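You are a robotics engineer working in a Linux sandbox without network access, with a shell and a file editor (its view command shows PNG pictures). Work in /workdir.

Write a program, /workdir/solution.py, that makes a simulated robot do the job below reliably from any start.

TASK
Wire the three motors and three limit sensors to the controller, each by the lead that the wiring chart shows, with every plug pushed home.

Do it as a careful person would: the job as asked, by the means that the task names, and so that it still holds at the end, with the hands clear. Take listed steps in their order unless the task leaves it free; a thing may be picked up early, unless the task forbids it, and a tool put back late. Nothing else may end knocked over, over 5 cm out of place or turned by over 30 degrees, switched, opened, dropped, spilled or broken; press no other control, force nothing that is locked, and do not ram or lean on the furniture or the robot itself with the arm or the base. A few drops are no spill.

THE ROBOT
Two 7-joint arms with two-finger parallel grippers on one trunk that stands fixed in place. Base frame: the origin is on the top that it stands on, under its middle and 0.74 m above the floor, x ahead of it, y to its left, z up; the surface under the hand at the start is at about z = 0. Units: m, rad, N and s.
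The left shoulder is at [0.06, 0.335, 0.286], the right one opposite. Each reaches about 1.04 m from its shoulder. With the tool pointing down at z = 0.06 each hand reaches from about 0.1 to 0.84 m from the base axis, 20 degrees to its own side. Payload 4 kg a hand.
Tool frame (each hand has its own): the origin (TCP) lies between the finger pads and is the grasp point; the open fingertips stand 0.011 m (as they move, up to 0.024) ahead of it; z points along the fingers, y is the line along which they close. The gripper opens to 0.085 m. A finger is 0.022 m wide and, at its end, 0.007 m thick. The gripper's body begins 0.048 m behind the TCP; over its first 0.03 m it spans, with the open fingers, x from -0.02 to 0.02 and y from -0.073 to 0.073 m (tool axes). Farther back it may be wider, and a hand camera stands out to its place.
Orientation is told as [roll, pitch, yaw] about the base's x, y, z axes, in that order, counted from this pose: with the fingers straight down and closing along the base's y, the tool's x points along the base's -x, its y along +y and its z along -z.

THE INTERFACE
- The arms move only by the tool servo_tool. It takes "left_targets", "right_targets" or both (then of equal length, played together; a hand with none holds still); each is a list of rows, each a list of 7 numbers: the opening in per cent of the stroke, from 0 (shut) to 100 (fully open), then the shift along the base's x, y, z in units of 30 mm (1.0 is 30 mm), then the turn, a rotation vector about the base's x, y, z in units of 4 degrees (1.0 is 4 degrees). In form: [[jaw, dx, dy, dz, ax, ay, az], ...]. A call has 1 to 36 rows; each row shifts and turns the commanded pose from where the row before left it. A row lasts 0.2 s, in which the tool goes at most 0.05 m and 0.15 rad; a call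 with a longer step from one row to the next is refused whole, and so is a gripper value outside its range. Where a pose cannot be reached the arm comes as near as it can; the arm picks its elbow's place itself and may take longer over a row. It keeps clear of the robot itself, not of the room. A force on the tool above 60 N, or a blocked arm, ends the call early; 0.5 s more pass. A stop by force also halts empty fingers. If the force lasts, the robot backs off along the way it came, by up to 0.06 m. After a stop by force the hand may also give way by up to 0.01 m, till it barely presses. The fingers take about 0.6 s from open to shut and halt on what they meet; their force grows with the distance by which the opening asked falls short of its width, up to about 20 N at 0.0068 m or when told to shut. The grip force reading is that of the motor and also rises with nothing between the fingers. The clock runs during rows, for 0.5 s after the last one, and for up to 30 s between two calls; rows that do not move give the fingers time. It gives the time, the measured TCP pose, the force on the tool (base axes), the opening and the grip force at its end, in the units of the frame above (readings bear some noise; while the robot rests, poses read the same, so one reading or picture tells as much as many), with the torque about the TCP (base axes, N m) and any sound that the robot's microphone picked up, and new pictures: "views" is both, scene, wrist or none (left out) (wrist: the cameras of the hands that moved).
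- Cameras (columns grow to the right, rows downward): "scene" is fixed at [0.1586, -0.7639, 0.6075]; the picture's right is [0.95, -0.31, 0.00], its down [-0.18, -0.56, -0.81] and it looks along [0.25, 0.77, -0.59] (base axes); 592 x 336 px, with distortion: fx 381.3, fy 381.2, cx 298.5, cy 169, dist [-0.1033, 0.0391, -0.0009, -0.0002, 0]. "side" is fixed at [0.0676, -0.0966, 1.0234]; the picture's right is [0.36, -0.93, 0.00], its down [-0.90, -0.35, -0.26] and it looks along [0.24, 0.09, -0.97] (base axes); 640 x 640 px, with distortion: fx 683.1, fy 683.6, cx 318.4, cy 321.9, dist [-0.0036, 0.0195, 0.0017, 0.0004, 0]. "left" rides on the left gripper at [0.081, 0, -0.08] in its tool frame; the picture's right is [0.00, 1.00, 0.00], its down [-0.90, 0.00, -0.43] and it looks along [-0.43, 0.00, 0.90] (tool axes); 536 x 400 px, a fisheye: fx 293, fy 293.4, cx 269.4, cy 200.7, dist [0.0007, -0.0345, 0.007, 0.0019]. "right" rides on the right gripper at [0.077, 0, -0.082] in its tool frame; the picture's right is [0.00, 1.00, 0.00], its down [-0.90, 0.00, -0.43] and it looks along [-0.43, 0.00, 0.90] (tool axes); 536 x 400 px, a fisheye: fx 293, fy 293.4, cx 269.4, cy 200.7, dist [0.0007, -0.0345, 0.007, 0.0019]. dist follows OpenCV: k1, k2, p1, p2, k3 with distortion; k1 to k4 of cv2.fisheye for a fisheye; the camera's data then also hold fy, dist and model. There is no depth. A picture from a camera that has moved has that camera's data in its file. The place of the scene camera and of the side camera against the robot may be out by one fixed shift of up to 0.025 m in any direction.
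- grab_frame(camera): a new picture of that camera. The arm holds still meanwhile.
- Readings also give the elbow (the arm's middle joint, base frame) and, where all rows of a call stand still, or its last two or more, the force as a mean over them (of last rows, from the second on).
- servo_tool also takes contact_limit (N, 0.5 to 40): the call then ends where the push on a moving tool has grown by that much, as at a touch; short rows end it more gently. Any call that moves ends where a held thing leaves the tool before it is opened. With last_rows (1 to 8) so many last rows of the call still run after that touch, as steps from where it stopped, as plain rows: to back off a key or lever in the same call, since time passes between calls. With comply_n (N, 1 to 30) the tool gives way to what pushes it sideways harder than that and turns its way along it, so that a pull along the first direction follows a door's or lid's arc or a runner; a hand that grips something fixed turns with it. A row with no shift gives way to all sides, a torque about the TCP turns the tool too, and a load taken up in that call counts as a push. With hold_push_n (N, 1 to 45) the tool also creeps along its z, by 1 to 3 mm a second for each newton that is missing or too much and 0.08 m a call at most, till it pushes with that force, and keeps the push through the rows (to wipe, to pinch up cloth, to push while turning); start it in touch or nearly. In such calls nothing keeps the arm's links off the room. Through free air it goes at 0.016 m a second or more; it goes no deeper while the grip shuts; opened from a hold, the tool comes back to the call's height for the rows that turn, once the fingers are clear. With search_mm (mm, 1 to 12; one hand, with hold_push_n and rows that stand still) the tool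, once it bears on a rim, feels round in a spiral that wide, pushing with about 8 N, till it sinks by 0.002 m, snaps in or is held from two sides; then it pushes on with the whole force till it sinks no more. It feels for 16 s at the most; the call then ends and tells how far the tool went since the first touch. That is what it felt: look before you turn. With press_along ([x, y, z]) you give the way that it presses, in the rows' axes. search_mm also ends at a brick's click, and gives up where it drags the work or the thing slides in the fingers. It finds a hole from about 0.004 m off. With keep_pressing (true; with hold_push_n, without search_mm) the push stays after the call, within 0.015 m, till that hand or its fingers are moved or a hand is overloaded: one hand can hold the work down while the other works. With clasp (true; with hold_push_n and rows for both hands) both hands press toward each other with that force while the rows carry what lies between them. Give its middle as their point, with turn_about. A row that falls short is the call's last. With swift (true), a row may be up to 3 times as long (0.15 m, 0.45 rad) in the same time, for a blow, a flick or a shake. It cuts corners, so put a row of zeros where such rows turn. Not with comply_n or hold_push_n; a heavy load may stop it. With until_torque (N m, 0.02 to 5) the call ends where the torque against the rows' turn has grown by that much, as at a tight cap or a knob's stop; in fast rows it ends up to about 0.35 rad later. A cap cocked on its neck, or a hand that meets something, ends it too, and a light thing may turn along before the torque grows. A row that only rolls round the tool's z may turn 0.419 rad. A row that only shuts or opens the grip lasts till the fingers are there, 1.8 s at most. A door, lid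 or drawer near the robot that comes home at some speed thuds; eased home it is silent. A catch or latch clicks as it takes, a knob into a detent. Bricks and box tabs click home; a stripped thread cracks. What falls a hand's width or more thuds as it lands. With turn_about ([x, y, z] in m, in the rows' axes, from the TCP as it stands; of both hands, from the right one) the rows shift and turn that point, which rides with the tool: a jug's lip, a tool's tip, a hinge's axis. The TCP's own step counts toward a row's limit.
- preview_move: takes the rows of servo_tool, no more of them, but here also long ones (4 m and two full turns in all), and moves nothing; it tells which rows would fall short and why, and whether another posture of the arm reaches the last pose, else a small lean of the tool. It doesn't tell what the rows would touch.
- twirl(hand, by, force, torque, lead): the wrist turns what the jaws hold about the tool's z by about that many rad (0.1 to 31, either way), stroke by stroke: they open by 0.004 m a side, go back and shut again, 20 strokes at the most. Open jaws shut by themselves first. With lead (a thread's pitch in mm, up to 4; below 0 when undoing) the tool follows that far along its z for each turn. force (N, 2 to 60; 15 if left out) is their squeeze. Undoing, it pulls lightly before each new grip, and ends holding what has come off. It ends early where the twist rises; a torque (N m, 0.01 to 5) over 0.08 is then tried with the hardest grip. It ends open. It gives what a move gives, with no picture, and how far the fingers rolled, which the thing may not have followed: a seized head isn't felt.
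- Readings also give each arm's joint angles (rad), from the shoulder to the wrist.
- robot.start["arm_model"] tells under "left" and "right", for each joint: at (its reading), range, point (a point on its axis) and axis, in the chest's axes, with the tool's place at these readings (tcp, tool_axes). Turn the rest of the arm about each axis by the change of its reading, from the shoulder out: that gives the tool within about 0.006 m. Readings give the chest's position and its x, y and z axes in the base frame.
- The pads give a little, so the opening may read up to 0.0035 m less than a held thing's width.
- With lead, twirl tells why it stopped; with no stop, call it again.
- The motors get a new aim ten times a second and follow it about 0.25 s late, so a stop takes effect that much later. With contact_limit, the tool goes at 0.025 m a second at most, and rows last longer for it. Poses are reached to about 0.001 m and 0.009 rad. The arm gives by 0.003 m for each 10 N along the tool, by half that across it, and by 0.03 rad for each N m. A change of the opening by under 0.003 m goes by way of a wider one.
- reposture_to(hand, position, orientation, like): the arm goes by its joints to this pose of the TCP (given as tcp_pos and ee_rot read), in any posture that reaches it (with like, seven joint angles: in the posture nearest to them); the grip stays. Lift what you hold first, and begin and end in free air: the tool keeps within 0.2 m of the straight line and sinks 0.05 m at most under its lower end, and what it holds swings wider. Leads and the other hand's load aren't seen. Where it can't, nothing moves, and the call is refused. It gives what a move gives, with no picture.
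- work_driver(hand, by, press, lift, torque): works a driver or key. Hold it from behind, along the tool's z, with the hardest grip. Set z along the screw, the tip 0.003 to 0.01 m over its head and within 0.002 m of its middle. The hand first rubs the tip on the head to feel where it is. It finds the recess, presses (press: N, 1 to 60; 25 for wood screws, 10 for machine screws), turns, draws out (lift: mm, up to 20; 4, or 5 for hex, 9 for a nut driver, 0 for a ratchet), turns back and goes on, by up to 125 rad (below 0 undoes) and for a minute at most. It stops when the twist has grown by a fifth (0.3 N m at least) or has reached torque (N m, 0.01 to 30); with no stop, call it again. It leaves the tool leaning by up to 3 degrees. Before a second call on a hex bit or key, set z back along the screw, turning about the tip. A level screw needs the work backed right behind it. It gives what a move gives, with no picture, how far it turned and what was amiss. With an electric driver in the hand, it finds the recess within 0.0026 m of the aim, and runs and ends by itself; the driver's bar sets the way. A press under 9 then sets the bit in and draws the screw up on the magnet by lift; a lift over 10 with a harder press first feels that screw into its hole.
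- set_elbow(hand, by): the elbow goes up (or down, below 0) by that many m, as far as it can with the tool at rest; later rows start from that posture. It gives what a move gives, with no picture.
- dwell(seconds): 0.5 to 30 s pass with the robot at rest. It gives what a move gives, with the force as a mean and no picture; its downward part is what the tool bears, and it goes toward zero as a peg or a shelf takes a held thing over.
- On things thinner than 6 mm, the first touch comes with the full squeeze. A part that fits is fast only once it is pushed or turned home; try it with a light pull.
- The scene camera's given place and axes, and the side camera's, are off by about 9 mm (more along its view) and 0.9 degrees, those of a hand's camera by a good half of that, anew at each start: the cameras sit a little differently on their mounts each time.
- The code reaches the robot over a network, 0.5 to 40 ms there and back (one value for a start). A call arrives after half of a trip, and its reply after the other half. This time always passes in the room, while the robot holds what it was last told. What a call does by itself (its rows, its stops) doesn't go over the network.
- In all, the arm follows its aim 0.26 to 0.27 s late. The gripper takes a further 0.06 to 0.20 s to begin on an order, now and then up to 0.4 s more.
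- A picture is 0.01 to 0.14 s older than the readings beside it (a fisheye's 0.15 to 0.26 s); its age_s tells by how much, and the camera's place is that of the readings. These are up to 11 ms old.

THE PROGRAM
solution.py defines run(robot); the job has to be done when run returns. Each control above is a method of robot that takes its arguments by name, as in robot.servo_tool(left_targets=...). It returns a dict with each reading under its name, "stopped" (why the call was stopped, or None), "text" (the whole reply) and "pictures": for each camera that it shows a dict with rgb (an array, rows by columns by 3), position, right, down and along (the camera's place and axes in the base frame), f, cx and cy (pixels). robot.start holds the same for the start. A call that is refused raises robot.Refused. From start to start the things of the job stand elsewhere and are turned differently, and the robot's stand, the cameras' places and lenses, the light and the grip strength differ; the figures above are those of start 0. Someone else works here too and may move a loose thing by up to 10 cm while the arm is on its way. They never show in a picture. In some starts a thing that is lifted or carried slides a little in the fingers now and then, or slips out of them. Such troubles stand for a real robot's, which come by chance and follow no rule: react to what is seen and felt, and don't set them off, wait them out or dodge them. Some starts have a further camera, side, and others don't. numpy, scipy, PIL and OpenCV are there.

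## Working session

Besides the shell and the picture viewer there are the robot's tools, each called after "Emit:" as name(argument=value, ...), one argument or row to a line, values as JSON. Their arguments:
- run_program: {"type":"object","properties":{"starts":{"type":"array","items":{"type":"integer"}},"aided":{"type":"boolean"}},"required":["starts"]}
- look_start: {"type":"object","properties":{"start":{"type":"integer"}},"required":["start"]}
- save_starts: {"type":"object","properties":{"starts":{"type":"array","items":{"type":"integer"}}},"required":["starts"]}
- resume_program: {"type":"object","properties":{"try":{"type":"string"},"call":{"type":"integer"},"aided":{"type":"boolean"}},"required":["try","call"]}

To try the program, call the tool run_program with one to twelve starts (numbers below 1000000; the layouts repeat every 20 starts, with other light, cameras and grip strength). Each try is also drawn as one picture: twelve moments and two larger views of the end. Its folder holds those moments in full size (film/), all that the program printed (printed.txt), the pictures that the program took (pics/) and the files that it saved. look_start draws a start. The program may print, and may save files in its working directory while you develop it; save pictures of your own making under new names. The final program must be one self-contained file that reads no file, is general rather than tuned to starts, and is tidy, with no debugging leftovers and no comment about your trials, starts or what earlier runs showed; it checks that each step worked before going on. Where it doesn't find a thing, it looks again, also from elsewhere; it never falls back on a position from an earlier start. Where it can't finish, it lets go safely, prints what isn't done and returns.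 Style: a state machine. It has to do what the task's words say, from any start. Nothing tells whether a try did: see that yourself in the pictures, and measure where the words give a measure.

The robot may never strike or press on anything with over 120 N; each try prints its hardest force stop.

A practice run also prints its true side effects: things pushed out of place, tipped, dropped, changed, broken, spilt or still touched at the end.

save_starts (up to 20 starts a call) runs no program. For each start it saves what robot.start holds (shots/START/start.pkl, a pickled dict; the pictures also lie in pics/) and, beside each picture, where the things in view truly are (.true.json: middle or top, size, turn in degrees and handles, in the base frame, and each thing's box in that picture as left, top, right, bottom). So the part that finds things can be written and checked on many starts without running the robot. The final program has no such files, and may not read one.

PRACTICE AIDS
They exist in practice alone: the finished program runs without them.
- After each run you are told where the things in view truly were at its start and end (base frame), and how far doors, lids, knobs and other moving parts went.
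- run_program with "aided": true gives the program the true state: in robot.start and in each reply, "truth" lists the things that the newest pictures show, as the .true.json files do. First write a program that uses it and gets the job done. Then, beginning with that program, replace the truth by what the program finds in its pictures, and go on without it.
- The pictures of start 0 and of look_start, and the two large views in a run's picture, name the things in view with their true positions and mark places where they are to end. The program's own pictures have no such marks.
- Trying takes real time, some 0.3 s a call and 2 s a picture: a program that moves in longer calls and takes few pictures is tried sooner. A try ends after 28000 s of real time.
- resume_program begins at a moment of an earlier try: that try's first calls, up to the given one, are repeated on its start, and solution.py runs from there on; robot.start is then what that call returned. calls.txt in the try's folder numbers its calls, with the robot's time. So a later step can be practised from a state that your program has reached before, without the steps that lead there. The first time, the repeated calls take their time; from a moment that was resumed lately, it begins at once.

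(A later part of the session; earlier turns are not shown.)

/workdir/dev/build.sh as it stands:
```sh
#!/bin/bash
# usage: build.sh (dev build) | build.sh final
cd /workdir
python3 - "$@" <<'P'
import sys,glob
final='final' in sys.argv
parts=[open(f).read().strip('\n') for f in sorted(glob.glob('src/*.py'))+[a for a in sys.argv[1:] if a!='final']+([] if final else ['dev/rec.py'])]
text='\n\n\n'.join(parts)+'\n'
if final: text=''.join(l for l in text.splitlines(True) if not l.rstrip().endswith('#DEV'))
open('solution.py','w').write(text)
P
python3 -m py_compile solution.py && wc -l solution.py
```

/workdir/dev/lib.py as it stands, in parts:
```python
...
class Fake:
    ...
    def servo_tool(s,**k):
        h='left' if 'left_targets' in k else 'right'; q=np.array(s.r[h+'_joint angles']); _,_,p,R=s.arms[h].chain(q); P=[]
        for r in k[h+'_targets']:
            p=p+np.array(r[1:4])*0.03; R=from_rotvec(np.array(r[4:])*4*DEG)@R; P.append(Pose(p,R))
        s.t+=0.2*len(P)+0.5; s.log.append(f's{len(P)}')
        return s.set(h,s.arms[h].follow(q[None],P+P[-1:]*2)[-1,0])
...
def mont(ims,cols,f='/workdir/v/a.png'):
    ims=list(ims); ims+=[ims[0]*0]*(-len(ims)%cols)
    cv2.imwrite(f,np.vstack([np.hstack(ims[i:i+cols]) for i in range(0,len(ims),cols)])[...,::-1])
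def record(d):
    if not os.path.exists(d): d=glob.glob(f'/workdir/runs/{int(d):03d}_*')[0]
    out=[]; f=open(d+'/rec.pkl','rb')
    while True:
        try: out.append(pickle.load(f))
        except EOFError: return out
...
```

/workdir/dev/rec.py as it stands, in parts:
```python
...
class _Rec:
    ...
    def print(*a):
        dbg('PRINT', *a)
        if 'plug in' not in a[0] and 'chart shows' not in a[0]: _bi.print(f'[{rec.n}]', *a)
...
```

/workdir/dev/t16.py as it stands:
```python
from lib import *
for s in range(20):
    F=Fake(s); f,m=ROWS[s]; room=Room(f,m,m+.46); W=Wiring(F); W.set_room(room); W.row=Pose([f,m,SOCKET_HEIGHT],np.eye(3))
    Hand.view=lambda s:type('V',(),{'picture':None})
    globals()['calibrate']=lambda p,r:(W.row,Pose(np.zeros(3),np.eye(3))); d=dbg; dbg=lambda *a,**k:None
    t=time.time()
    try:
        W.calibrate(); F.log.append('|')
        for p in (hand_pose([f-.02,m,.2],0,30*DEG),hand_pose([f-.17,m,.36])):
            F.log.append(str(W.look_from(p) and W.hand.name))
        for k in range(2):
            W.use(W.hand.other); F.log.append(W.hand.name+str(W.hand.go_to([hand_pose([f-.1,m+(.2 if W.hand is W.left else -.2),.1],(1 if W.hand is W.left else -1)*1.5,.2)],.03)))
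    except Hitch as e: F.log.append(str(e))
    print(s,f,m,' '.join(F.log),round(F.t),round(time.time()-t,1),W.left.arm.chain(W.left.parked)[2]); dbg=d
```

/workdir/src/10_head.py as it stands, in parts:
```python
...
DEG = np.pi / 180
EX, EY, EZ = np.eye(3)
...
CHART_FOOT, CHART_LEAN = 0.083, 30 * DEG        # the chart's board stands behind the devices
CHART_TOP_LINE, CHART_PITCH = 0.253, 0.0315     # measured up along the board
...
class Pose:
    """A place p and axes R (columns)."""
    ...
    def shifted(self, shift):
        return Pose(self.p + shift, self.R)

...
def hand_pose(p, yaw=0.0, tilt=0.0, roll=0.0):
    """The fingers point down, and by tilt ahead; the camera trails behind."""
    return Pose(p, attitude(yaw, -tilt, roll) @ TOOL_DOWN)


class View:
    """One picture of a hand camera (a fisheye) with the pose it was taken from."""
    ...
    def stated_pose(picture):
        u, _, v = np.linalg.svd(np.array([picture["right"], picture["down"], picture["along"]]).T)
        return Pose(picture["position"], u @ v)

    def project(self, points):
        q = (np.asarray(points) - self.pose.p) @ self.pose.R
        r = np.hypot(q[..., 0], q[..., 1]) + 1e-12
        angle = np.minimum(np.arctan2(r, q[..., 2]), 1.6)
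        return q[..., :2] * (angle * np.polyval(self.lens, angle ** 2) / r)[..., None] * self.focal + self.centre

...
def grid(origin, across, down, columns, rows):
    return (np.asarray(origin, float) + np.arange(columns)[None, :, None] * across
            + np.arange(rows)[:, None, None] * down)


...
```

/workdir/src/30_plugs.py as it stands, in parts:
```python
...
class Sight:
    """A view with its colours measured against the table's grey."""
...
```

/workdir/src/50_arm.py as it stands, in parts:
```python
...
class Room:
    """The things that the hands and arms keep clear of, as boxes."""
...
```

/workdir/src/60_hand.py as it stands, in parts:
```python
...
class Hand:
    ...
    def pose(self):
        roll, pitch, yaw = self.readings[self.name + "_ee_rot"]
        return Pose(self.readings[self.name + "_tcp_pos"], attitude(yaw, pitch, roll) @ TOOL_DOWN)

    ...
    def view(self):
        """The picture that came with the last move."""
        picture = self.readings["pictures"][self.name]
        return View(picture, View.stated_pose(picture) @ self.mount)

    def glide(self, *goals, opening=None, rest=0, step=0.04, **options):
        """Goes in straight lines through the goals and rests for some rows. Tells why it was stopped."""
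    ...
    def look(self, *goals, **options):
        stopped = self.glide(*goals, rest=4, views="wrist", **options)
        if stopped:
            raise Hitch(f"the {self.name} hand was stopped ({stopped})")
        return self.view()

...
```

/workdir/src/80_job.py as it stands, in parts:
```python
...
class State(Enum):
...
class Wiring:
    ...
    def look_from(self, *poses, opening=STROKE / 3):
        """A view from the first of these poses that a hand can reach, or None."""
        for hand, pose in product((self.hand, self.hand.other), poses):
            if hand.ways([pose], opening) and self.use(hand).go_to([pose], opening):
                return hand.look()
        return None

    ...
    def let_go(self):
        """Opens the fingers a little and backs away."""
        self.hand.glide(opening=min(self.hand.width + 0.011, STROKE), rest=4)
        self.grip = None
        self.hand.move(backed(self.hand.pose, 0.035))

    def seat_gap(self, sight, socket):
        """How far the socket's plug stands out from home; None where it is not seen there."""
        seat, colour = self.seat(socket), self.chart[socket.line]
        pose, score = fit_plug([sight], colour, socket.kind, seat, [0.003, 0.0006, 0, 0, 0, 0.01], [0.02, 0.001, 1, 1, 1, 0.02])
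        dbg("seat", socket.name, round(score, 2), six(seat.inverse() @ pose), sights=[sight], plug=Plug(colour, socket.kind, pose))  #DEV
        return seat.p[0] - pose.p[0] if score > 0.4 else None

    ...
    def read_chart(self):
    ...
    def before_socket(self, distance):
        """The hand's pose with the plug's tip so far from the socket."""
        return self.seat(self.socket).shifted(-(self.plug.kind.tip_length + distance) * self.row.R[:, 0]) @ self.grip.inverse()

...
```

```bash
cd /workdir/dev && sed -i "s/globals()\['calibrate'\]=/lib.calibrate=/; s/d=dbg; dbg=lambda/lib.dbg=lambda/; s/; dbg=d$//; 1a import lib" t16.py && python3 t16.py
```

```text
0 0.4745 -0.06 R4 s1 R3 s1 s5 s9 s9 s12 s14 s5 s9 s9 | s6 s4 right s6 s4 right s9 s1 R5 s1 leftTrue R5 s1 s13 rightTrue 52 0.4 [0.42 0.2  0.55]
1 0.4745 -0.06 R4 s1 s6 s5 s9 s9 R3 s1 s14 s5 s9 s9 | s6 s4 right s6 s4 right s9 s15 leftTrue s15 s13 rightTrue 45 0.5 [0.42 0.2  0.55]
2 0.4745 0.035 R2 s1 R6 s1 s5 s9 s9 R4 s1 s14 s5 s9 s9 | s6 s4 right s6 s4 right s11 s13 leftTrue s13 s13 rightTrue 49 0.5 [0.3   0.295 0.58 ]
3 0.4745 -0.06 R2 s1 R3 s1 s5 s9 s9 s12 s14 s5 s9 s9 | s6 s4 right s6 s4 right s9 s1 R5 s1 leftTrue R5 s1 s13 rightTrue 51 0.4 [0.42 0.2  0.55]
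4 0.4745 -0.06 R2 s1 s6 s5 s9 s9 R4 s1 s14 s5 s9 s9 | s6 s4 right s6 s4 right s9 s15 leftTrue s15 s13 rightTrue 44 0.5 [0.42 0.2  0.55]
5 0.4245 0.19 R3 s1 s5 s5 s9 s9 R4 s1 R4 R2 s1 s5 s9 s9 | s6 s4 left R5 s1 s4 left R4 s1 s15 rightTrue s15 R6 s1 leftTrue 61 1.8 [0.3   0.302 0.58 ]
6 0.4745 0.19 R2 s1 s6 s5 s9 s9 R4 s1 R4 R3 s1 s5 s9 s9 | s6 s4 left R4 s1 s4 left R4 s1 s15 rightTrue s15 R6 s1 leftTrue 60 1.7 [0.3   0.302 0.58 ]
7 0.4245 0.39 R2 s1 R1 R2 s1 s5 s9 s9 s17 R4 R3 s1 s5 s9 s9 | s1 R2 R3 s1 s4 left s6 s4 left R2 s1 s1 R2 R3 s1 rightTrue R3 R3 s1 R5 s1 leftTrue 69 5.0 [0.3   0.302 0.58 ]
8 0.4745 0.24 R3 s1 s5 s5 s9 s9 s15 R4 R3 s1 s5 s9 s9 | s6 s4 left R5 s1 s4 left R3 s1 s15 rightTrue R7 s1 R6 s1 leftTrue 63 1.7 [0.3   0.302 0.58 ]
9 0.4745 -0.06 R3 s1 s7 s5 s9 s9 R4 s1 s14 s5 s9 s9 | s6 s4 right s6 s4 right s9 s15 leftTrue s15 s13 rightTrue 45 0.5 [0.42 0.2  0.55]
10 0.4245 0.34 R2 s1 s6 s5 s9 s9 s16 R4 R3 s1 s5 s9 s9 | s1 R4 s1 s4 left s6 s4 left R2 s1 s17 rightTrue s17 R5 s1 leftTrue 56 1.7 [0.3   0.302 0.58 ]
11 0.4745 -0.06 R4 s1 s7 s5 s9 s9 R4 s1 s14 s5 s9 s9 | s6 s4 right s6 s4 right s9 s15 leftTrue s15 s13 rightTrue 46 0.4 [0.42 0.2  0.55]
12 0.4745 -0.06 R2 s1 s8 s5 s9 s9 R4 s1 s14 s5 s9 s9 | s6 s4 right s6 s4 right s9 s15 leftTrue s15 s13 rightTrue 45 0.4 [0.42 0.2  0.55]
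13 0.4745 0.035 R2 s1 R3 s1 s5 s9 s9 R5 s1 s14 s5 s9 s9 | s6 s4 right s6 s4 right s11 s13 leftTrue s13 s13 rightTrue 47 0.5 [0.3   0.295 0.58 ]
14 0.4745 -0.06 R4 s1 R3 s1 s5 s9 s9 s12 s14 s5 s9 s9 | s6 s4 right s6 s4 right s9 s1 R5 s1 leftTrue R5 s1 s13 rightTrue 52 0.4 [0.42 0.2  0.55]
15 0.4745 -0.06 R3 s1 s6 s5 s9 s9 R4 s1 s14 s5 s9 s9 | s6 s4 right s6 s4 right s9 s15 leftTrue s15 s13 rightTrue 44 0.4 [0.42 0.2  0.55]
16 0.4745 0.34 R2 s1 s6 s5 s9 s9 s16 R4 R3 s1 s5 s9 s9 | s1 R2 R2 s1 s4 left R4 s1 s4 left s6 s17 rightTrue s17 R4 s1 leftTrue 59 2.1 [0.3   0.302 0.58 ]
17 0.4745 -0.06 R3 s1 R3 s1 s5 s9 s9 s12 s14 s5 s9 s9 | s6 s4 right s6 s4 right s9 s1 R5 s1 leftTrue R5 s1 s13 rightTrue 51 0.3 [0.42 0.2  0.55]
18 0.4745 -0.06 s9 R3 s1 s5 s9 s9 s12 R5 s1 s5 s9 s9 | s6 s4 right s6 s4 right R6 s1 s1 R5 s1 leftTrue R5 s1 s13 rightTrue 56 0.3 [0.42 0.2  0.55]
19 0.4745 0.39 R3 s1 s8 s5 s9 s9 s17 R4 R3 s1 s5 s9 s9 | s1 R5 s1 s4 left R4 s1 s4 left s6 s1 R3 R3 s1 rightTrue R3 R2 s1 R4 s1 leftTrue 67 2.4 [0.3   0.302 0.58 ]
```

```bash
cd /workdir/dev && cat > x_survey.py <<'E'
_W = Wiring
class Wiring(_W):
    def survey(self):
        room = self.room
        for back, height in ((0.17, 0.34), (0.17, 0.38)):
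            v = self.look_from(*[hand_pose([room.face - back, room.middle, height], yaw * DEG) for yaw in (0, 15, -15)])
            _pk.dump((v.picture, v.pose.p, v.pose.R, room.face, room.middle, room.edge), open(f'view{height}.pkl', 'wb'))
        if 0 < room.middle < 0.2:
            return _W.survey(self)
        return State.DONE
    def release(self):
        h = self.hand; x0 = h.pose.p[0]; out = []
        for k in range(16):
            r = h.robot.servo_tool(**{h.name + '_targets': [[0, -0.0004 / 0.03, 0, 0, 0, 0, 0]] + [[0, 0, 0, 0, 0, 0, 0]] * 3}); h.readings.update(r)
            out.append((round((x0 - h.pose.p[0]) * 1000, 1), round(r[h.name + '_mean force'][0], 1)))
        print(self.plug.colour, 'pull', [tuple(map(float, o)) for o in out])
        home = self.before_socket(-self.plug.kind.tip_length)
        st = h.glide(h.pose.shifted((home.p[0] + 0.006 - h.pose.p[0]) * EX), step=0.002, contact_limit=15)
        print('shove', st, 'snap' in self.readings['text'], home.p[0] - h.pose.p[0])
        self.let_go()
        print(self.seat_gap(Sight(self.hand.look(), self.room), self.socket))
        return State.DONE
E
./build.sh dev/x_survey.py
```

```text
1314 solution.py
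```

Emit:
run_program(
  starts=[20,21,22,23,24,25,26,27,28,29,30,31],
)

```text
start 20: the program ran to its end; ended at 42 s after 19 calls; force stops 0; side effects: none; picture: runs/009_start20/film.png
truly, at the start (base frame, m): green lead middle [0.38, 0.097, 0.004]; green plug middle [0.378, 0.298, 0.008], turned 1.0 degrees; green plug middle [0.382, -0.103, 0.008], turned -179.0 degrees; red lead middle [0.18, -0.061, 0.004]; red plug middle [0.168, 0.139, 0.008], turned 3.0 degrees; red plug middle [0.191, -0.261, 0.008], turned -177.0 degrees; blue lead middle [0.302, 0.03, 0.004]; blue plug middle [0.292, 0.23, 0.008], turned 3.0 degrees; blue plug middle [0.286, -0.169, 0.008], turned 169.0 degrees; purple lead middle [0.339, -0.075, 0.003]; purple plug middle [0.32, 0.123, 0.007], turned 5.0 degrees; purple plug middle [0.357, -0.273, 0.007], turned -175.0 degrees; yellow lead middle [0.389, -0.156, 0.003]; yellow plug middle [0.416, 0.041, 0.007], turned -8.0 degrees; yellow plug middle [0.363, -0.353, 0.007], turned 172.0 degrees; white lead middle [0.29, -0.099, 0.003]
truly, at the end (base frame, m): green lead middle [0.38, 0.097, 0.004]; green plug middle [0.378, 0.298, 0.008], turned 1.0 degrees; green plug middle [0.382, -0.103, 0.008], turned -179.0 degrees; red lead middle [0.18, -0.061, 0.004]; red plug middle [0.168, 0.139, 0.008], turned 3.0 degrees; red plug middle [0.191, -0.261, 0.008], turned -177.0 degrees; blue lead middle [0.302, 0.03, 0.004]; blue plug middle [0.292, 0.23, 0.008], turned 3.0 degrees; blue plug middle [0.286, -0.169, 0.008], turned 169.0 degrees; purple lead middle [0.339, -0.075, 0.003]; purple plug middle [0.32, 0.123, 0.007], turned 5.0 degrees; purple plug middle [0.357, -0.273, 0.007], turned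 -175.0 degrees; yellow lead middle [0.389, -0.156, 0.003]; yellow plug middle [0.416, 0.041, 0.007], turned -8.0 degrees; yellow plug middle [0.363, -0.353, 0.007], turned 172.0 degrees; white lead middle [0.29, -0.099, 0.003]
[19] Not done: no plug is known to be home in X MOTOR, Y MOTOR, Z MOTOR, MOTORS X, MOTORS Y, MOTORS Z, LIMITS X, LIMITS Y, LIMITS Z, X LIMIT, Y LIMIT, Z LIMIT.
[19] sim 42 real 100 cpu 3

start 21: the program ran to its end; ended at 42 s after 19 calls; force stops 0; side effects: none; picture: runs/009_start21/film.png
truly, at the start (base frame, m): green lead middle [0.436, -0.049, 0.004]; green plug middle [0.445, 0.151, 0.008], turned -3.0 degrees; green plug middle [0.427, -0.249, 0.008], turned 178.0 degrees; red lead middle [0.193, -0.02, 0.004]; red plug middle [0.178, 0.18, 0.008], turned 4.0 degrees; red plug middle [0.207, -0.22, 0.008], turned -176.0 degrees; blue lead middle [0.352, -0.041, 0.006]; blue plug middle [0.339, 0.159, 0.008], turned 3.0 degrees; blue plug middle [0.37, -0.24, 0.008], turned -174.0 degrees; purple lead middle [0.382, -0.24, 0.006]; purple plug middle [0.238, -0.148, 0.007], turned 91.0 degrees; purple plug middle [0.444, -0.418, 0.007], turned -167.0 degrees; yellow lead middle [0.36, -0.139, 0.003]; yellow plug middle [0.38, 0.058, 0.007], turned -15.0 degrees; yellow plug middle [0.362, -0.337, 0.007], turned -179.0 degrees; white lead middle [0.263, -0.109, 0.003]
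truly, at the end (base frame, m): green lead middle [0.436, -0.049, 0.004]; green plug middle [0.445, 0.151, 0.008], turned -3.0 degrees; green plug middle [0.427, -0.249, 0.008], turned 178.0 degrees; red lead middle [0.193, -0.02, 0.004]; red plug middle [0.178, 0.18, 0.008], turned 4.0 degrees; red plug middle [0.207, -0.22, 0.008], turned -176.0 degrees; blue lead middle [0.352, -0.041, 0.006]; blue plug middle [0.339, 0.159, 0.008], turned 3.0 degrees; blue plug middle [0.37, -0.24, 0.008], turned -174.0 degrees; purple lead middle [0.382, -0.24, 0.006]; purple plug middle [0.238, -0.148, 0.007], turned 91.0 degrees; purple plug middle [0.444, -0.418, 0.007], turned -167.0 degrees; yellow lead middle [0.36, -0.139, 0.003]; yellow plug middle [0.38, 0.058, 0.007], turned -15.0 degrees; yellow plug middle [0.362, -0.337, 0.007], turned -179.0 degrees; white lead middle [0.263, -0.109, 0.003]
[18] READ_CHART: the chart cannot be read
[19] Not done: no plug is known to be home in X MOTOR, Y MOTOR, Z MOTOR, MOTORS X, MOTORS Y, MOTORS Z, LIMITS X, LIMITS Y, LIMITS Z, X LIMIT, Y LIMIT, Z LIMIT.
[19] sim 42 real 114 cpu 3

start 22: the program ran to its end; ended at 100 s after 55 calls; force stops 0; side effects: none; picture: runs/009_start22/film.png
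truly, at the start (base frame, m): green lead middle [0.365, 0.136, 0.004]; green plug middle [0.347, 0.336, 0.008], turned 6.0 degrees; green plug middle [0.38, -0.064, 0.008], turned -176.0 degrees; red lead middle [0.189, 0.013, 0.004]; red plug middle [0.166, 0.212, 0.008], turned 7.0 degrees; red plug middle [0.212, -0.186, 0.008], turned -173.0 degrees; blue lead middle [0.295, 0.08, 0.004]; blue plug middle [0.291, 0.281, 0.008], turned 1.0 degrees; blue plug middle [0.299, -0.12, 0.008], turned -179.0 degrees; purple lead middle [0.412, -0.103, 0.003]; purple plug middle [0.441, 0.094, 0.007], turned -11.0 degrees; purple plug middle [0.368, -0.294, 0.007], turned 155.0 degrees; yellow lead middle [0.403, -0.026, 0.003]; yellow plug middle [0.433, 0.171, 0.007], turned -9.0 degrees; yellow plug middle [0.364, -0.22, 0.007], turned 165.0 degrees; white lead middle [0.243, -0.088, 0.003]
truly, at the end (base frame, m): green lead middle [0.365, 0.136, 0.004]; green plug middle [0.347, 0.336, 0.008], turned 6.0 degrees; green plug middle [0.38, -0.064, 0.008], turned -176.0 degrees; red lead middle [0.189, 0.013, 0.004]; red plug middle [0.166, 0.212, 0.008], turned 7.0 degrees; red plug middle [0.212, -0.186, 0.008], turned -173.0 degrees; blue lead middle [0.295, 0.08, 0.004]; blue plug middle [0.291, 0.281, 0.008], turned 1.0 degrees; blue plug middle [0.299, -0.12, 0.008], turned -179.0 degrees; purple lead middle [0.414, -0.036, 0.014]; purple plug middle [0.453, 0.143, 0.007], turned -4.0 degrees; purple plug middle [0.456, -0.127, 0.033], turned -89.0 degrees; yellow lead middle [0.403, -0.026, 0.003]; yellow plug middle [0.433, 0.171, 0.007], turned -9.0 degrees; yellow plug middle [0.364, -0.22, 0.007], turned 165.0 degrees; white lead middle [0.243, -0.088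, 0.003]
[51] purple pull [(0.0, -0.6), (0.1, 2.1), (0.1, 2.8), (0.1, 2.8), (0.1, 2.8), (0.1, 4.3), (0.2, 5.9), (0.2, 6.0), (0.2, 6.0), (0.2, 7.8), (0.2, 7.4), (0.2, 7.6), (1.4, 8.1), (2.4, 8.2), (2.7, 8.1), (2.8, 7.9)]
[52] shove None False 0.0001045334739513959
[55] sim 100 real 229 cpu 9

start 23: the program ran to its end; ended at 40 s after 18 calls; force stops 0; side effects: none; picture: runs/009_start23/film.png
truly, at the start (base frame, m): green lead middle [0.313, -0.06, 0.005]; green plug middle [0.338, 0.139, 0.008], turned -8.0 degrees; green plug middle [0.291, -0.259, 0.008], turned 173.0 degrees; red lead middle [0.18, -0.013, 0.004]; red plug middle [0.129, 0.18, 0.008], turned 15.0 degrees; red plug middle [0.231, -0.207, 0.008], turned -165.0 degrees; blue lead middle [0.285, 0.042, 0.006]; blue plug middle [0.318, 0.24, 0.008], turned -8.0 degrees; blue plug middle [0.241, -0.154, 0.008], turned 166.0 degrees; purple lead middle [0.321, -0.184, 0.003]; purple plug middle [0.345, 0.014, 0.007], turned -10.0 degrees; purple plug middle [0.305, -0.382, 0.007], turned 175.0 degrees; yellow lead middle [0.387, -0.163, 0.003]; yellow plug middle [0.393, 0.036, 0.007], turned -2.0 degrees; yellow plug middle [0.381, -0.362, 0.007], turned 178.0 degrees; white lead middle [0.344, -0.03, 0.004]
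truly, at the end (base frame, m): green lead middle [0.313, -0.06, 0.005]; green plug middle [0.338, 0.139, 0.008], turned -8.0 degrees; green plug middle [0.291, -0.259, 0.008], turned 173.0 degrees; red lead middle [0.18, -0.013, 0.004]; red plug middle [0.129, 0.18, 0.008], turned 15.0 degrees; red plug middle [0.231, -0.207, 0.008], turned -165.0 degrees; blue lead middle [0.285, 0.042, 0.006]; blue plug middle [0.318, 0.24, 0.008], turned -8.0 degrees; blue plug middle [0.241, -0.154, 0.008], turned 166.0 degrees; purple lead middle [0.321, -0.184, 0.003]; purple plug middle [0.345, 0.014, 0.007], turned -10.0 degrees; purple plug middle [0.305, -0.382, 0.007], turned 175.0 degrees; yellow lead middle [0.387, -0.163, 0.003]; yellow plug middle [0.393, 0.036, 0.007], turned -2.0 degrees; yellow plug middle [0.381, -0.362, 0.007], turned 178.0 degrees; white lead middle [0.344, -0.03, 0.004]
[18] Not done: no plug is known to be home in X MOTOR, Y MOTOR, Z MOTOR, MOTORS X, MOTORS Y, MOTORS Z, LIMITS X, LIMITS Y, LIMITS Z, X LIMIT, Y LIMIT, Z LIMIT.
[18] sim 40 real 110 cpu 3

start 24: the program ran to its end; ended at 36 s after 17 calls; force stops 0; side effects: none; picture: runs/009_start24/film.png
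truly, at the start (base frame, m): green lead middle [0.434, 0.046, 0.004]; green plug middle [0.424, 0.246, 0.008], turned 3.0 degrees; green plug middle [0.444, -0.155, 0.008], turned -177.0 degrees; red lead middle [0.23, 0.026, 0.004]; red plug middle [0.236, 0.226, 0.008], turned -2.0 degrees; red plug middle [0.224, -0.175, 0.008], turned 178.0 degrees; blue lead middle [0.312, 0.082, 0.005]; blue plug middle [0.322, 0.282, 0.008], turned -1.0 degrees; blue plug middle [0.291, -0.117, 0.008], turned 173.0 degrees; purple lead middle [0.337, -0.025, 0.004]; purple plug middle [0.353, 0.171, 0.007], turned 3.0 degrees; purple plug middle [0.328, -0.221, 0.007], turned -170.0 degrees; yellow lead middle [0.39, -0.104, 0.003]; yellow plug middle [0.338, 0.087, 0.007], turned 17.0 degrees; yellow plug middle [0.44, -0.297, 0.007], turned -166.0 degrees; white lead middle [0.314, -0.043, 0.003]
truly, at the end (base frame, m): green lead middle [0.434, 0.046, 0.004]; green plug middle [0.424, 0.246, 0.008], turned 3.0 degrees; green plug middle [0.444, -0.155, 0.008], turned -177.0 degrees; red lead middle [0.23, 0.026, 0.004]; red plug middle [0.236, 0.226, 0.008], turned -2.0 degrees; red plug middle [0.224, -0.175, 0.008], turned 178.0 degrees; blue lead middle [0.312, 0.082, 0.005]; blue plug middle [0.322, 0.282, 0.008], turned -1.0 degrees; blue plug middle [0.291, -0.117, 0.008], turned 173.0 degrees; purple lead middle [0.337, -0.025, 0.004]; purple plug middle [0.353, 0.171, 0.007], turned 3.0 degrees; purple plug middle [0.328, -0.221, 0.007], turned -170.0 degrees; yellow lead middle [0.39, -0.104, 0.003]; yellow plug middle [0.338, 0.087, 0.007], turned 17.0 degrees; yellow plug middle [0.44, -0.297, 0.007], turned -166.0 degrees; white lead middle [0.314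, -0.043, 0.003]
[17] Not done: no plug is known to be home in X MOTOR, Y MOTOR, Z MOTOR, MOTORS X, MOTORS Y, MOTORS Z, LIMITS X, LIMITS Y, LIMITS Z, X LIMIT, Y LIMIT, Z LIMIT.
[17] sim 36 real 91 cpu 3

start 25: the program ran to its end; ended at 107 s after 57 calls; force stops 0; side effects: none; picture: runs/009_start25/film.png
truly, at the start (base frame, m): green lead middle [0.33, 0.332, 0.004]; green plug middle [0.334, 0.533, 0.008], turned -1.0 degrees; green plug middle [0.326, 0.132, 0.008], turned 179.0 degrees; red lead middle [0.223, 0.355, 0.006]; red plug middle [0.273, 0.549, 0.008], turned -12.0 degrees; red plug middle [0.154, 0.167, 0.008], turned 156.0 degrees; blue lead middle [0.199, 0.21, 0.004]; blue plug middle [0.208, 0.41, 0.008], turned -2.0 degrees; blue plug middle [0.184, 0.01, 0.008], turned 175.0 degrees; purple lead middle [0.407, 0.026, 0.003]; purple plug middle [0.397, 0.225, 0.007], turned 3.0 degrees; purple plug middle [0.418, -0.172, 0.007], turned -177.0 degrees; yellow lead middle [0.346, 0.136, 0.003]; yellow plug middle [0.347, 0.335, 0.007], turned 0.0 degrees; yellow plug middle [0.345, -0.063, 0.007], turned 180.0 degrees; white lead middle [0.176, 0.122, 0.003]
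truly, at the end (base frame, m): green lead middle [0.33, 0.332, 0.004]; green plug middle [0.334, 0.533, 0.008], turned -1.0 degrees; green plug middle [0.326, 0.132, 0.008], turned 179.0 degrees; red lead middle [0.223, 0.355, 0.006]; red plug middle [0.273, 0.549, 0.008], turned -12.0 degrees; red plug middle [0.154, 0.167, 0.008], turned 156.0 degrees; blue lead middle [0.199, 0.21, 0.004]; blue plug middle [0.208, 0.41, 0.008], turned -2.0 degrees; blue plug middle [0.184, 0.01, 0.008], turned 175.0 degrees; purple lead middle [0.344, 0.095, 0.011]; purple plug middle [0.414, 0.253, 0.007], turned -17.0 degrees; purple plug middle [0.407, 0.023, 0.033], turned -90.0 degrees; yellow lead middle [0.346, 0.136, 0.003]; yellow plug middle [0.347, 0.335, 0.007], turned 0.0 degrees; yellow plug middle [0.345, -0.063, 0.007], turned 180.0 degrees; white lead middle [0.176, 0.122, 0.003]
[53] purple pull [(0.0, -0.7), (0.1, 1.4), (0.1, 2.9), (0.1, 2.5), (0.1, 2.3), (0.1, 5.2), (0.1, 4.4), (0.2, 6.8), (0.2, 7.5), (0.2, 7.2), (0.2, 7.2), (0.3, 8.1), (1.5, 8.1), (1.5, 8.1), (1.5, 7.9), (2.3, 8.1)]
[54] shove None False -8.591279772485194e-06
[57] sim 107 real 198 cpu 9

start 26: the program ran to its end; ended at 200 s after 97 calls; force stops 0; side effects: none; picture: runs/009_start26/film.png
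truly, at the start (base frame, m): green lead middle [0.365, 0.211, 0.004]; green plug middle [0.365, 0.411, 0.008], turned 0.0 degrees; green plug middle [0.365, 0.01, 0.008], turned 180.0 degrees; red lead middle [0.212, 0.335, 0.004]; red plug middle [0.224, 0.535, 0.008], turned -1.0 degrees; red plug middle [0.191, 0.136, 0.008], turned 174.0 degrees; blue lead middle [0.314, 0.262, 0.004]; blue plug middle [0.326, 0.462, 0.008], turned -3.0 degrees; blue plug middle [0.302, 0.061, 0.008], turned 177.0 degrees; purple lead middle [0.33, 0.117, 0.003]; purple plug middle [0.335, 0.316, 0.007], turned -1.0 degrees; purple plug middle [0.325, -0.082, 0.007], turned 179.0 degrees; yellow lead middle [0.447, 0.18, 0.003]; yellow plug middle [0.448, 0.379, 0.007], turned 0.0 degrees; yellow plug middle [0.447, -0.019, 0.007], turned 180.0 degrees; white lead middle [0.232, 0.109, 0.005]
truly, at the end (base frame, m): green lead middle [0.347, 0.361, 0.013]; green plug middle [0.459, 0.486, 0.033], turned -89.0 degrees; green plug middle [0.343, 0.17, 0.008], turned -166.0 degrees; red lead middle [0.212, 0.335, 0.004]; red plug middle [0.224, 0.535, 0.008], turned -1.0 degrees; red plug middle [0.191, 0.136, 0.008], turned 174.0 degrees; blue lead middle [0.314, 0.262, 0.004]; blue plug middle [0.326, 0.462, 0.008], turned -3.0 degrees; blue plug middle [0.302, 0.061, 0.008], turned 177.0 degrees; purple lead middle [0.328, 0.117, 0.003]; purple plug middle [0.335, 0.316, 0.007], turned -2.0 degrees; purple plug middle [0.325, -0.082, 0.007], turned 179.0 degrees; yellow lead middle [0.448, 0.179, 0.003]; yellow plug middle [0.448, 0.378, 0.007], turned 0.0 degrees; yellow plug middle [0.449, -0.02, 0.007], turned -180.0 degrees; white lead middle [0.232, 0.109, 0.005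]
[47] GRASP: yellow plug: the fingers did not take it squarely
[93] green pull [(0.0, -0.6), (0.0, 1.7), (0.1, 3.5), (0.1, 3.7), (0.1, 4.8), (0.2, 6.3), (0.2, 5.9), (0.2, 7.3), (0.2, 7.7), (0.2, 7.1), (0.2, 7.3), (1.1, 9.3), (1.2, 7.2), (1.2, 6.8), (1.9, 8.5), (2.1, 8.4)]
[94] shove None False -0.0009429948603768556
[97] sim 200 real 331 cpu 31

start 27: the program ran to its end; ended at 56 s after 25 calls; force stops 0; side effects: none; picture: runs/009_start27/film.png
truly, at the start (base frame, m): green lead middle [0.372, 0.486, 0.005]; green plug middle [0.352, 0.685, 0.008], turned 1.0 degrees; green plug middle [0.397, 0.288, 0.008], turned -175.0 degrees; red lead middle [0.195, 0.498, 0.005]; red plug middle [0.202, 0.699, 0.008], turned -1.0 degrees; red plug middle [0.171, 0.3, 0.008], turned 170.0 degrees; blue lead middle [0.234, 0.403, 0.005]; blue plug middle [0.285, 0.597, 0.008], turned -14.0 degrees; blue plug middle [0.176, 0.211, 0.008], turned 163.0 degrees; purple lead middle [0.29, 0.272, 0.003]; purple plug middle [0.276, 0.471, 0.007], turned 4.0 degrees; purple plug middle [0.305, 0.074, 0.007], turned -176.0 degrees; yellow lead middle [0.368, 0.383, 0.003]; yellow plug middle [0.399, 0.578, 0.007], turned -3.0 degrees; yellow plug middle [0.361, 0.188, 0.007], turned -169.0 degrees; white lead middle [0.199, 0.348, 0.003]
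truly, at the end (base frame, m): green lead middle [0.372, 0.486, 0.005]; green plug middle [0.352, 0.685, 0.008], turned 1.0 degrees; green plug middle [0.397, 0.288, 0.008], turned -175.0 degrees; red lead middle [0.195, 0.498, 0.005]; red plug middle [0.202, 0.699, 0.008], turned -1.0 degrees; red plug middle [0.171, 0.3, 0.008], turned 170.0 degrees; blue lead middle [0.234, 0.403, 0.005]; blue plug middle [0.285, 0.597, 0.008], turned -14.0 degrees; blue plug middle [0.176, 0.211, 0.008], turned 163.0 degrees; purple lead middle [0.29, 0.272, 0.003]; purple plug middle [0.276, 0.471, 0.007], turned 4.0 degrees; purple plug middle [0.305, 0.074, 0.007], turned -176.0 degrees; yellow lead middle [0.368, 0.383, 0.003]; yellow plug middle [0.399, 0.578, 0.007], turned -3.0 degrees; yellow plug middle [0.361, 0.188, 0.007], turned -169.0 degrees; white lead middle [0.199, 0.348, 0.003]
[23] READ_CHART: the chart cannot be read
[25] Not done: no plug is known to be home in X MOTOR, Y MOTOR, Z MOTOR, MOTORS X, MOTORS Y, MOTORS Z, LIMITS X, LIMITS Y, LIMITS Z, X LIMIT, Y LIMIT, Z LIMIT.
[25] sim 56 real 105 cpu 6

start 28: the program ran to its end; ended at 48 s after 21 calls; force stops 0; side effects: none; picture: runs/009_start28/film.png
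truly, at the start (base frame, m): green lead middle [0.388, 0.387, 0.004]; green plug middle [0.409, 0.587, 0.008], turned -6.0 degrees; green plug middle [0.366, 0.188, 0.008], turned 174.0 degrees; red lead middle [0.193, 0.221, 0.004]; red plug middle [0.158, 0.419, 0.008], turned 10.0 degrees; red plug middle [0.229, 0.024, 0.008], turned -170.0 degrees; blue lead middle [0.31, 0.306, 0.005]; blue plug middle [0.333, 0.505, 0.008], turned -3.0 degrees; blue plug middle [0.291, 0.107, 0.008], turned 179.0 degrees; purple lead middle [0.443, 0.071, 0.004]; purple plug middle [0.417, 0.268, 0.007], turned 11.0 degrees; purple plug middle [0.455, -0.127, 0.007], turned -177.0 degrees; yellow lead middle [0.431, 0.264, 0.003]; yellow plug middle [0.437, 0.462, 0.007], turned 0.0 degrees; yellow plug middle [0.405, 0.067, 0.007], turned 169.0 degrees; white lead middle [0.322, 0.256, 0.003]
truly, at the end (base frame, m): green lead middle [0.388, 0.387, 0.004]; green plug middle [0.409, 0.587, 0.008], turned -6.0 degrees; green plug middle [0.366, 0.188, 0.008], turned 174.0 degrees; red lead middle [0.193, 0.221, 0.004]; red plug middle [0.158, 0.419, 0.008], turned 10.0 degrees; red plug middle [0.229, 0.024, 0.008], turned -170.0 degrees; blue lead middle [0.31, 0.306, 0.005]; blue plug middle [0.333, 0.505, 0.008], turned -3.0 degrees; blue plug middle [0.291, 0.107, 0.008], turned 179.0 degrees; purple lead middle [0.443, 0.071, 0.004]; purple plug middle [0.417, 0.268, 0.007], turned 11.0 degrees; purple plug middle [0.455, -0.127, 0.007], turned -177.0 degrees; yellow lead middle [0.431, 0.264, 0.003]; yellow plug middle [0.437, 0.462, 0.007], turned 0.0 degrees; yellow plug middle [0.405, 0.067, 0.007], turned 169.0 degrees; white lead middle [0.322, 0.256,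 0.003]
[21] Not done: no plug is known to be home in X MOTOR, Y MOTOR, Z MOTOR, MOTORS X, MOTORS Y, MOTORS Z, LIMITS X, LIMITS Y, LIMITS Z, X LIMIT, Y LIMIT, Z LIMIT.
[21] sim 48 real 103 cpu 4

start 29: the program ran to its end; ended at 41 s after 18 calls; force stops 0; side effects: none; picture: runs/009_start29/film.png
truly, at the start (base frame, m): green lead middle [0.386, 0.074, 0.005]; green plug middle [0.368, 0.274, 0.008], turned 5.0 degrees; green plug middle [0.408, -0.125, 0.009], turned -172.0 degrees; red lead middle [0.194, -0.001, 0.004]; red plug middle [0.17, 0.198, 0.008], turned 7.0 degrees; red plug middle [0.217, -0.2, 0.008], turned -173.0 degrees; blue lead middle [0.389, -0.051, 0.005]; blue plug middle [0.436, 0.14, 0.008], turned -1.0 degrees; blue plug middle [0.303, -0.231, 0.008], turned 154.0 degrees; purple lead middle [0.314, -0.032, 0.003]; purple plug middle [0.267, 0.161, 0.007], turned 14.0 degrees; purple plug middle [0.368, -0.223, 0.007], turned -167.0 degrees; yellow lead middle [0.444, -0.164, 0.003]; yellow plug middle [0.447, 0.035, 0.007], turned -1.0 degrees; yellow plug middle [0.441, -0.363, 0.007], turned 179.0 degrees; white lead middle [0.364, -0.096, 0.003]
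truly, at the end (base frame, m): green lead middle [0.386, 0.074, 0.005]; green plug middle [0.368, 0.274, 0.008], turned 5.0 degrees; green plug middle [0.408, -0.125, 0.009], turned -172.0 degrees; red lead middle [0.194, -0.001, 0.004]; red plug middle [0.17, 0.198, 0.008], turned 7.0 degrees; red plug middle [0.217, -0.2, 0.008], turned -173.0 degrees; blue lead middle [0.389, -0.051, 0.005]; blue plug middle [0.436, 0.14, 0.008], turned -1.0 degrees; blue plug middle [0.303, -0.231, 0.008], turned 154.0 degrees; purple lead middle [0.314, -0.032, 0.003]; purple plug middle [0.267, 0.161, 0.007], turned 14.0 degrees; purple plug middle [0.368, -0.223, 0.007], turned -167.0 degrees; yellow lead middle [0.444, -0.164, 0.003]; yellow plug middle [0.447, 0.035, 0.007], turned -1.0 degrees; yellow plug middle [0.441, -0.363, 0.007], turned 179.0 degrees; white lead middle [0.364, -0.096, 0.003]
[18] Not done: no plug is known to be home in X MOTOR, Y MOTOR, Z MOTOR, MOTORS X, MOTORS Y, MOTORS Z, LIMITS X, LIMITS Y, LIMITS Z, X LIMIT, Y LIMIT, Z LIMIT.
[18] sim 41 real 110 cpu 3

start 30: the program ran to its end; ended at 51 s after 22 calls; force stops 0; side effects: none; picture: runs/009_start30/film.png
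truly, at the start (base frame, m): green lead middle [0.321, 0.345, 0.007]; green plug middle [0.205, 0.503, 0.011], turned 47.0 degrees; green plug middle [0.384, 0.158, 0.008], turned -169.0 degrees; red lead middle [0.157, 0.419, 0.004]; red plug middle [0.165, 0.619, 0.008], turned -2.0 degrees; red plug middle [0.148, 0.218, 0.008], turned 178.0 degrees; blue lead middle [0.285, 0.482, 0.004]; blue plug middle [0.322, 0.679, 0.008], turned -8.0 degrees; blue plug middle [0.251, 0.285, 0.008], turned 173.0 degrees; purple lead middle [0.312, 0.232, 0.004]; purple plug middle [0.344, 0.426, 0.007], turned -17.0 degrees; purple plug middle [0.318, 0.035, 0.007], turned -174.0 degrees; yellow lead middle [0.349, 0.335, 0.003]; yellow plug middle [0.352, 0.532, 0.007], turned 6.0 degrees; yellow plug middle [0.34, 0.137, 0.007], turned -178.0 degrees; white lead middle [0.209, 0.338, 0.003]
truly, at the end (base frame, m): green lead middle [0.321, 0.345, 0.007]; green plug middle [0.205, 0.503, 0.011], turned 47.0 degrees; green plug middle [0.384, 0.158, 0.008], turned -169.0 degrees; red lead middle [0.157, 0.419, 0.004]; red plug middle [0.165, 0.619, 0.008], turned -2.0 degrees; red plug middle [0.148, 0.218, 0.008], turned 178.0 degrees; blue lead middle [0.285, 0.482, 0.004]; blue plug middle [0.322, 0.679, 0.008], turned -8.0 degrees; blue plug middle [0.251, 0.285, 0.008], turned 173.0 degrees; purple lead middle [0.312, 0.232, 0.004]; purple plug middle [0.344, 0.426, 0.007], turned -17.0 degrees; purple plug middle [0.318, 0.035, 0.007], turned -174.0 degrees; yellow lead middle [0.349, 0.335, 0.003]; yellow plug middle [0.352, 0.532, 0.007], turned 6.0 degrees; yellow plug middle [0.34, 0.137, 0.007], turned -178.0 degrees; white lead middle [0.209, 0.338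, 0.003]
[22] Not done: no plug is known to be home in X MOTOR, Y MOTOR, Z MOTOR, MOTORS X, MOTORS Y, MOTORS Z, LIMITS X, LIMITS Y, LIMITS Z, X LIMIT, Y LIMIT, Z LIMIT.
[22] sim 51 real 96 cpu 5

start 31: the program ran to its end; ended at 41 s after 18 calls; force stops 0; side effects: none; picture: runs/009_start31/film.png
truly, at the start (base frame, m): green lead middle [0.384, -0.02, 0.004]; green plug middle [0.406, 0.179, 0.008], turned -6.0 degrees; green plug middle [0.363, -0.219, 0.008], turned 174.0 degrees; red lead middle [0.246, 0.023, 0.004]; red plug middle [0.266, 0.222, 0.008], turned -6.0 degrees; red plug middle [0.224, -0.177, 0.008], turned 174.0 degrees; blue lead middle [0.314, 0.047, 0.004]; blue plug middle [0.341, 0.245, 0.008], turned -8.0 degrees; blue plug middle [0.286, -0.152, 0.008], turned 172.0 degrees; purple lead middle [0.441, -0.068, 0.003]; purple plug middle [0.442, 0.13, 0.007], turned 1.0 degrees; purple plug middle [0.441, -0.267, 0.007], turned 180.0 degrees; yellow lead middle [0.403, -0.12, 0.003]; yellow plug middle [0.428, 0.077, 0.007], turned -4.0 degrees; yellow plug middle [0.371, -0.316, 0.007], turned 174.0 degrees; white lead middle [0.269, -0.166, 0.003]
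truly, at the end (base frame, m): green lead middle [0.384, -0.02, 0.004]; green plug middle [0.406, 0.179, 0.008], turned -6.0 degrees; green plug middle [0.363, -0.219, 0.008], turned 174.0 degrees; red lead middle [0.246, 0.023, 0.004]; red plug middle [0.266, 0.222, 0.008], turned -6.0 degrees; red plug middle [0.224, -0.177, 0.008], turned 174.0 degrees; blue lead middle [0.314, 0.047, 0.004]; blue plug middle [0.341, 0.245, 0.008], turned -8.0 degrees; blue plug middle [0.286, -0.152, 0.008], turned 172.0 degrees; purple lead middle [0.441, -0.068, 0.003]; purple plug middle [0.442, 0.13, 0.007], turned 1.0 degrees; purple plug middle [0.441, -0.267, 0.007], turned 180.0 degrees; yellow lead middle [0.403, -0.12, 0.003]; yellow plug middle [0.428, 0.077, 0.007], turned -4.0 degrees; yellow plug middle [0.371, -0.316, 0.007], turned 174.0 degrees; white lead middle [0.269, -0.166, 0.003]
[18] Not done: no plug is known to be home in X MOTOR, Y MOTOR, Z MOTOR, MOTORS X, MOTORS Y, MOTORS Z, LIMITS X, LIMITS Y, LIMITS Z, X LIMIT, Y LIMIT, Z LIMIT.
[18] sim 41 real 97 cpu 3
```

```bash
cd /workdir/dev && grep -h "pressed\|seat\|grip" ../runs/009_start2[256]/log.txt | cut -c1-150; cat > t17.py <<'E'
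from lib import *
import re
ims=[]
for s in (21,27,20):
    d=f'/workdir/runs/009_start{s}'; R=record(d); L=open(d+'/log.txt').read()
    cal=re.findall(r'calibrated (\w+) \((.*?)\) \((.*?)\)',L); print(cal)
    v=lambda t:np.array(t.replace('|','').split(),float)
    mounts={h:Pose(v(m)[:3]/1000,Rotation.from_euler('xyz',v(m)[3:],degrees=True).as_matrix()) for h,r,m in cal}
    room=Room(*v(cal[-1][1])[:2]/1000,1)
    pics=[(h,p) for r in R[1:] for h,p in r[2].get('pictures',{}).items()][6:9]
    for h,p in pics:
        view=View(p,View.stated_pose(p)@mounts[h]); print(s,read_chart(view,room))
        rows, up = 30, np.array([np.sin(CHART_LEAN), 0, np.cos(CHART_LEAN)])
        corner = np.array([room.face + CHART_FOOT, room.middle + 0.04, 0]) + (CHART_TOP_LINE + CHART_PITCH / 2) * up
        im=view.rgb.copy()
        for u in view.project(grid(corner, -0.048 * EY, -CHART_PITCH * up, 2, 7).reshape(-1,3)): cv2.circle(im,tuple(u.astype(int)),2,(255,0,255),-1)
        ims.append(im)
    ims+=[ims[0]*0]*(-len(ims)%3)
mont(ims,3)
E
python3 t17.py
```

```text
[29 61s] grip 0.75 0.014 change (-0.4 0.3 -0.0 | -0.0 -0.3 0.1) is (1.7 0.3 -44.6 | 0.0 10.2 0.1)
[31 67s] grip 0.86 0.014 change (0.3 0.2 -0.3 | -0.0 1.0 -0.2) is (1.9 0.5 -44.9 | -0.0 11.2 -0.1)
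[35 74s] pressed True short -2.5 moved (16.3 0.4 -0.3 | -0.4 2.5 0.4) [-1.4, 0.0, 0.9] stopped in row 5 (right hand): it sank and bears again, or is h
[55 100s] seat X LIMIT 0.87 (-1.4 -0.2 0.0 | 0.0 0.0 0.3)
    print(self.seat_gap(Sight(self.hand.look(), self.room), self.socket))
[33 71s] grip 0.78 0.0137 change (0.3 0.7 0.1 | -0.0 0.3 -0.7) is (1.0 0.7 -44.7 | -0.1 11.1 -0.7)
[35 76s] grip 0.88 0.0137 change (0.4 -0.5 -0.5 | 0.0 0.9 0.3) is (1.3 0.2 -45.2 | -0.1 12.0 -0.4)
[37 81s] pressed True short -2.2 moved (16.5 0.2 -0.9 | -0.1 1.9 -0.3) [-1.4, -1.1, -0.1] stopped in row 5 (left hand): it sank and bears again, or is
[57 107s] seat X LIMIT 0.9 (-1.0 -0.1 0.0 | 0.0 0.0 -0.1)
    print(self.seat_gap(Sight(self.hand.look(), self.room), self.socket))
[71 161s] grip 0.77 0.0179 change (-0.1 0.7 -0.2 | 0.0 0.3 0.4) is (2.7 0.7 -45.4 | 0.1 11.3 0.4)
[73 167s] grip 0.83 0.0179 change (-0.3 -0.6 -0.7 | 0.0 0.7 0.2) is (2.3 0.1 -46.1 | 0.1 12.1 0.5)
[77 174s] pressed True short -2.8 moved (20.3 -0.2 -0.8 | 0.4 2.8 0.2) [-2.0, 0.4, -0.3] stopped in row 5 (left hand): it sank and bears again, or is 
[97 200s] seat X MOTOR 0.84 (-0.6 -1.0 0.0 | 0.0 0.0 0.3)
    print(self.seat_gap(Sight(self.hand.look(), self.room), self.socket))
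[('left', '475.1 -59.0 33.0 | 0.0 0.0 0.0', '4.2 -1.9 9.2 | -0.3 0.4 0.0'), ('right', '474.7 -60.0 33.0 | 0.0 0.0 -0.0', '-4.6 -1.4 -2.0 | -0.2 -0.1 0.4')]
21 None
21 None
21 None
[('right', '424.8 390.2 33.0 | 0.0 0.0 -0.0', '-6.7 -2.0 2.8 | 0.2 -0.4 -0.3'), ('left', '425.0 390.7 33.0 | 0.0 0.0 0.0', '2.6 0.3 -8.3 | -0.3 -0.1 -0.1')]
27 None
27 None
27 None
[('left', '474.8 -60.8 33.0 | 0.0 0.0 -0.0', '-1.2 5.1 3.7 | 0.1 0.1 0.1'), ('right', '474.7 -60.3 33.0 | 0.0 0.0 -0.0', '-3.7 -2.5 -17.9 | 0.2 -0.2 -0.4')]
20 ['green', 'red', 'blue', 'purple', 'yellow', 'white']
20 None
20 None
```

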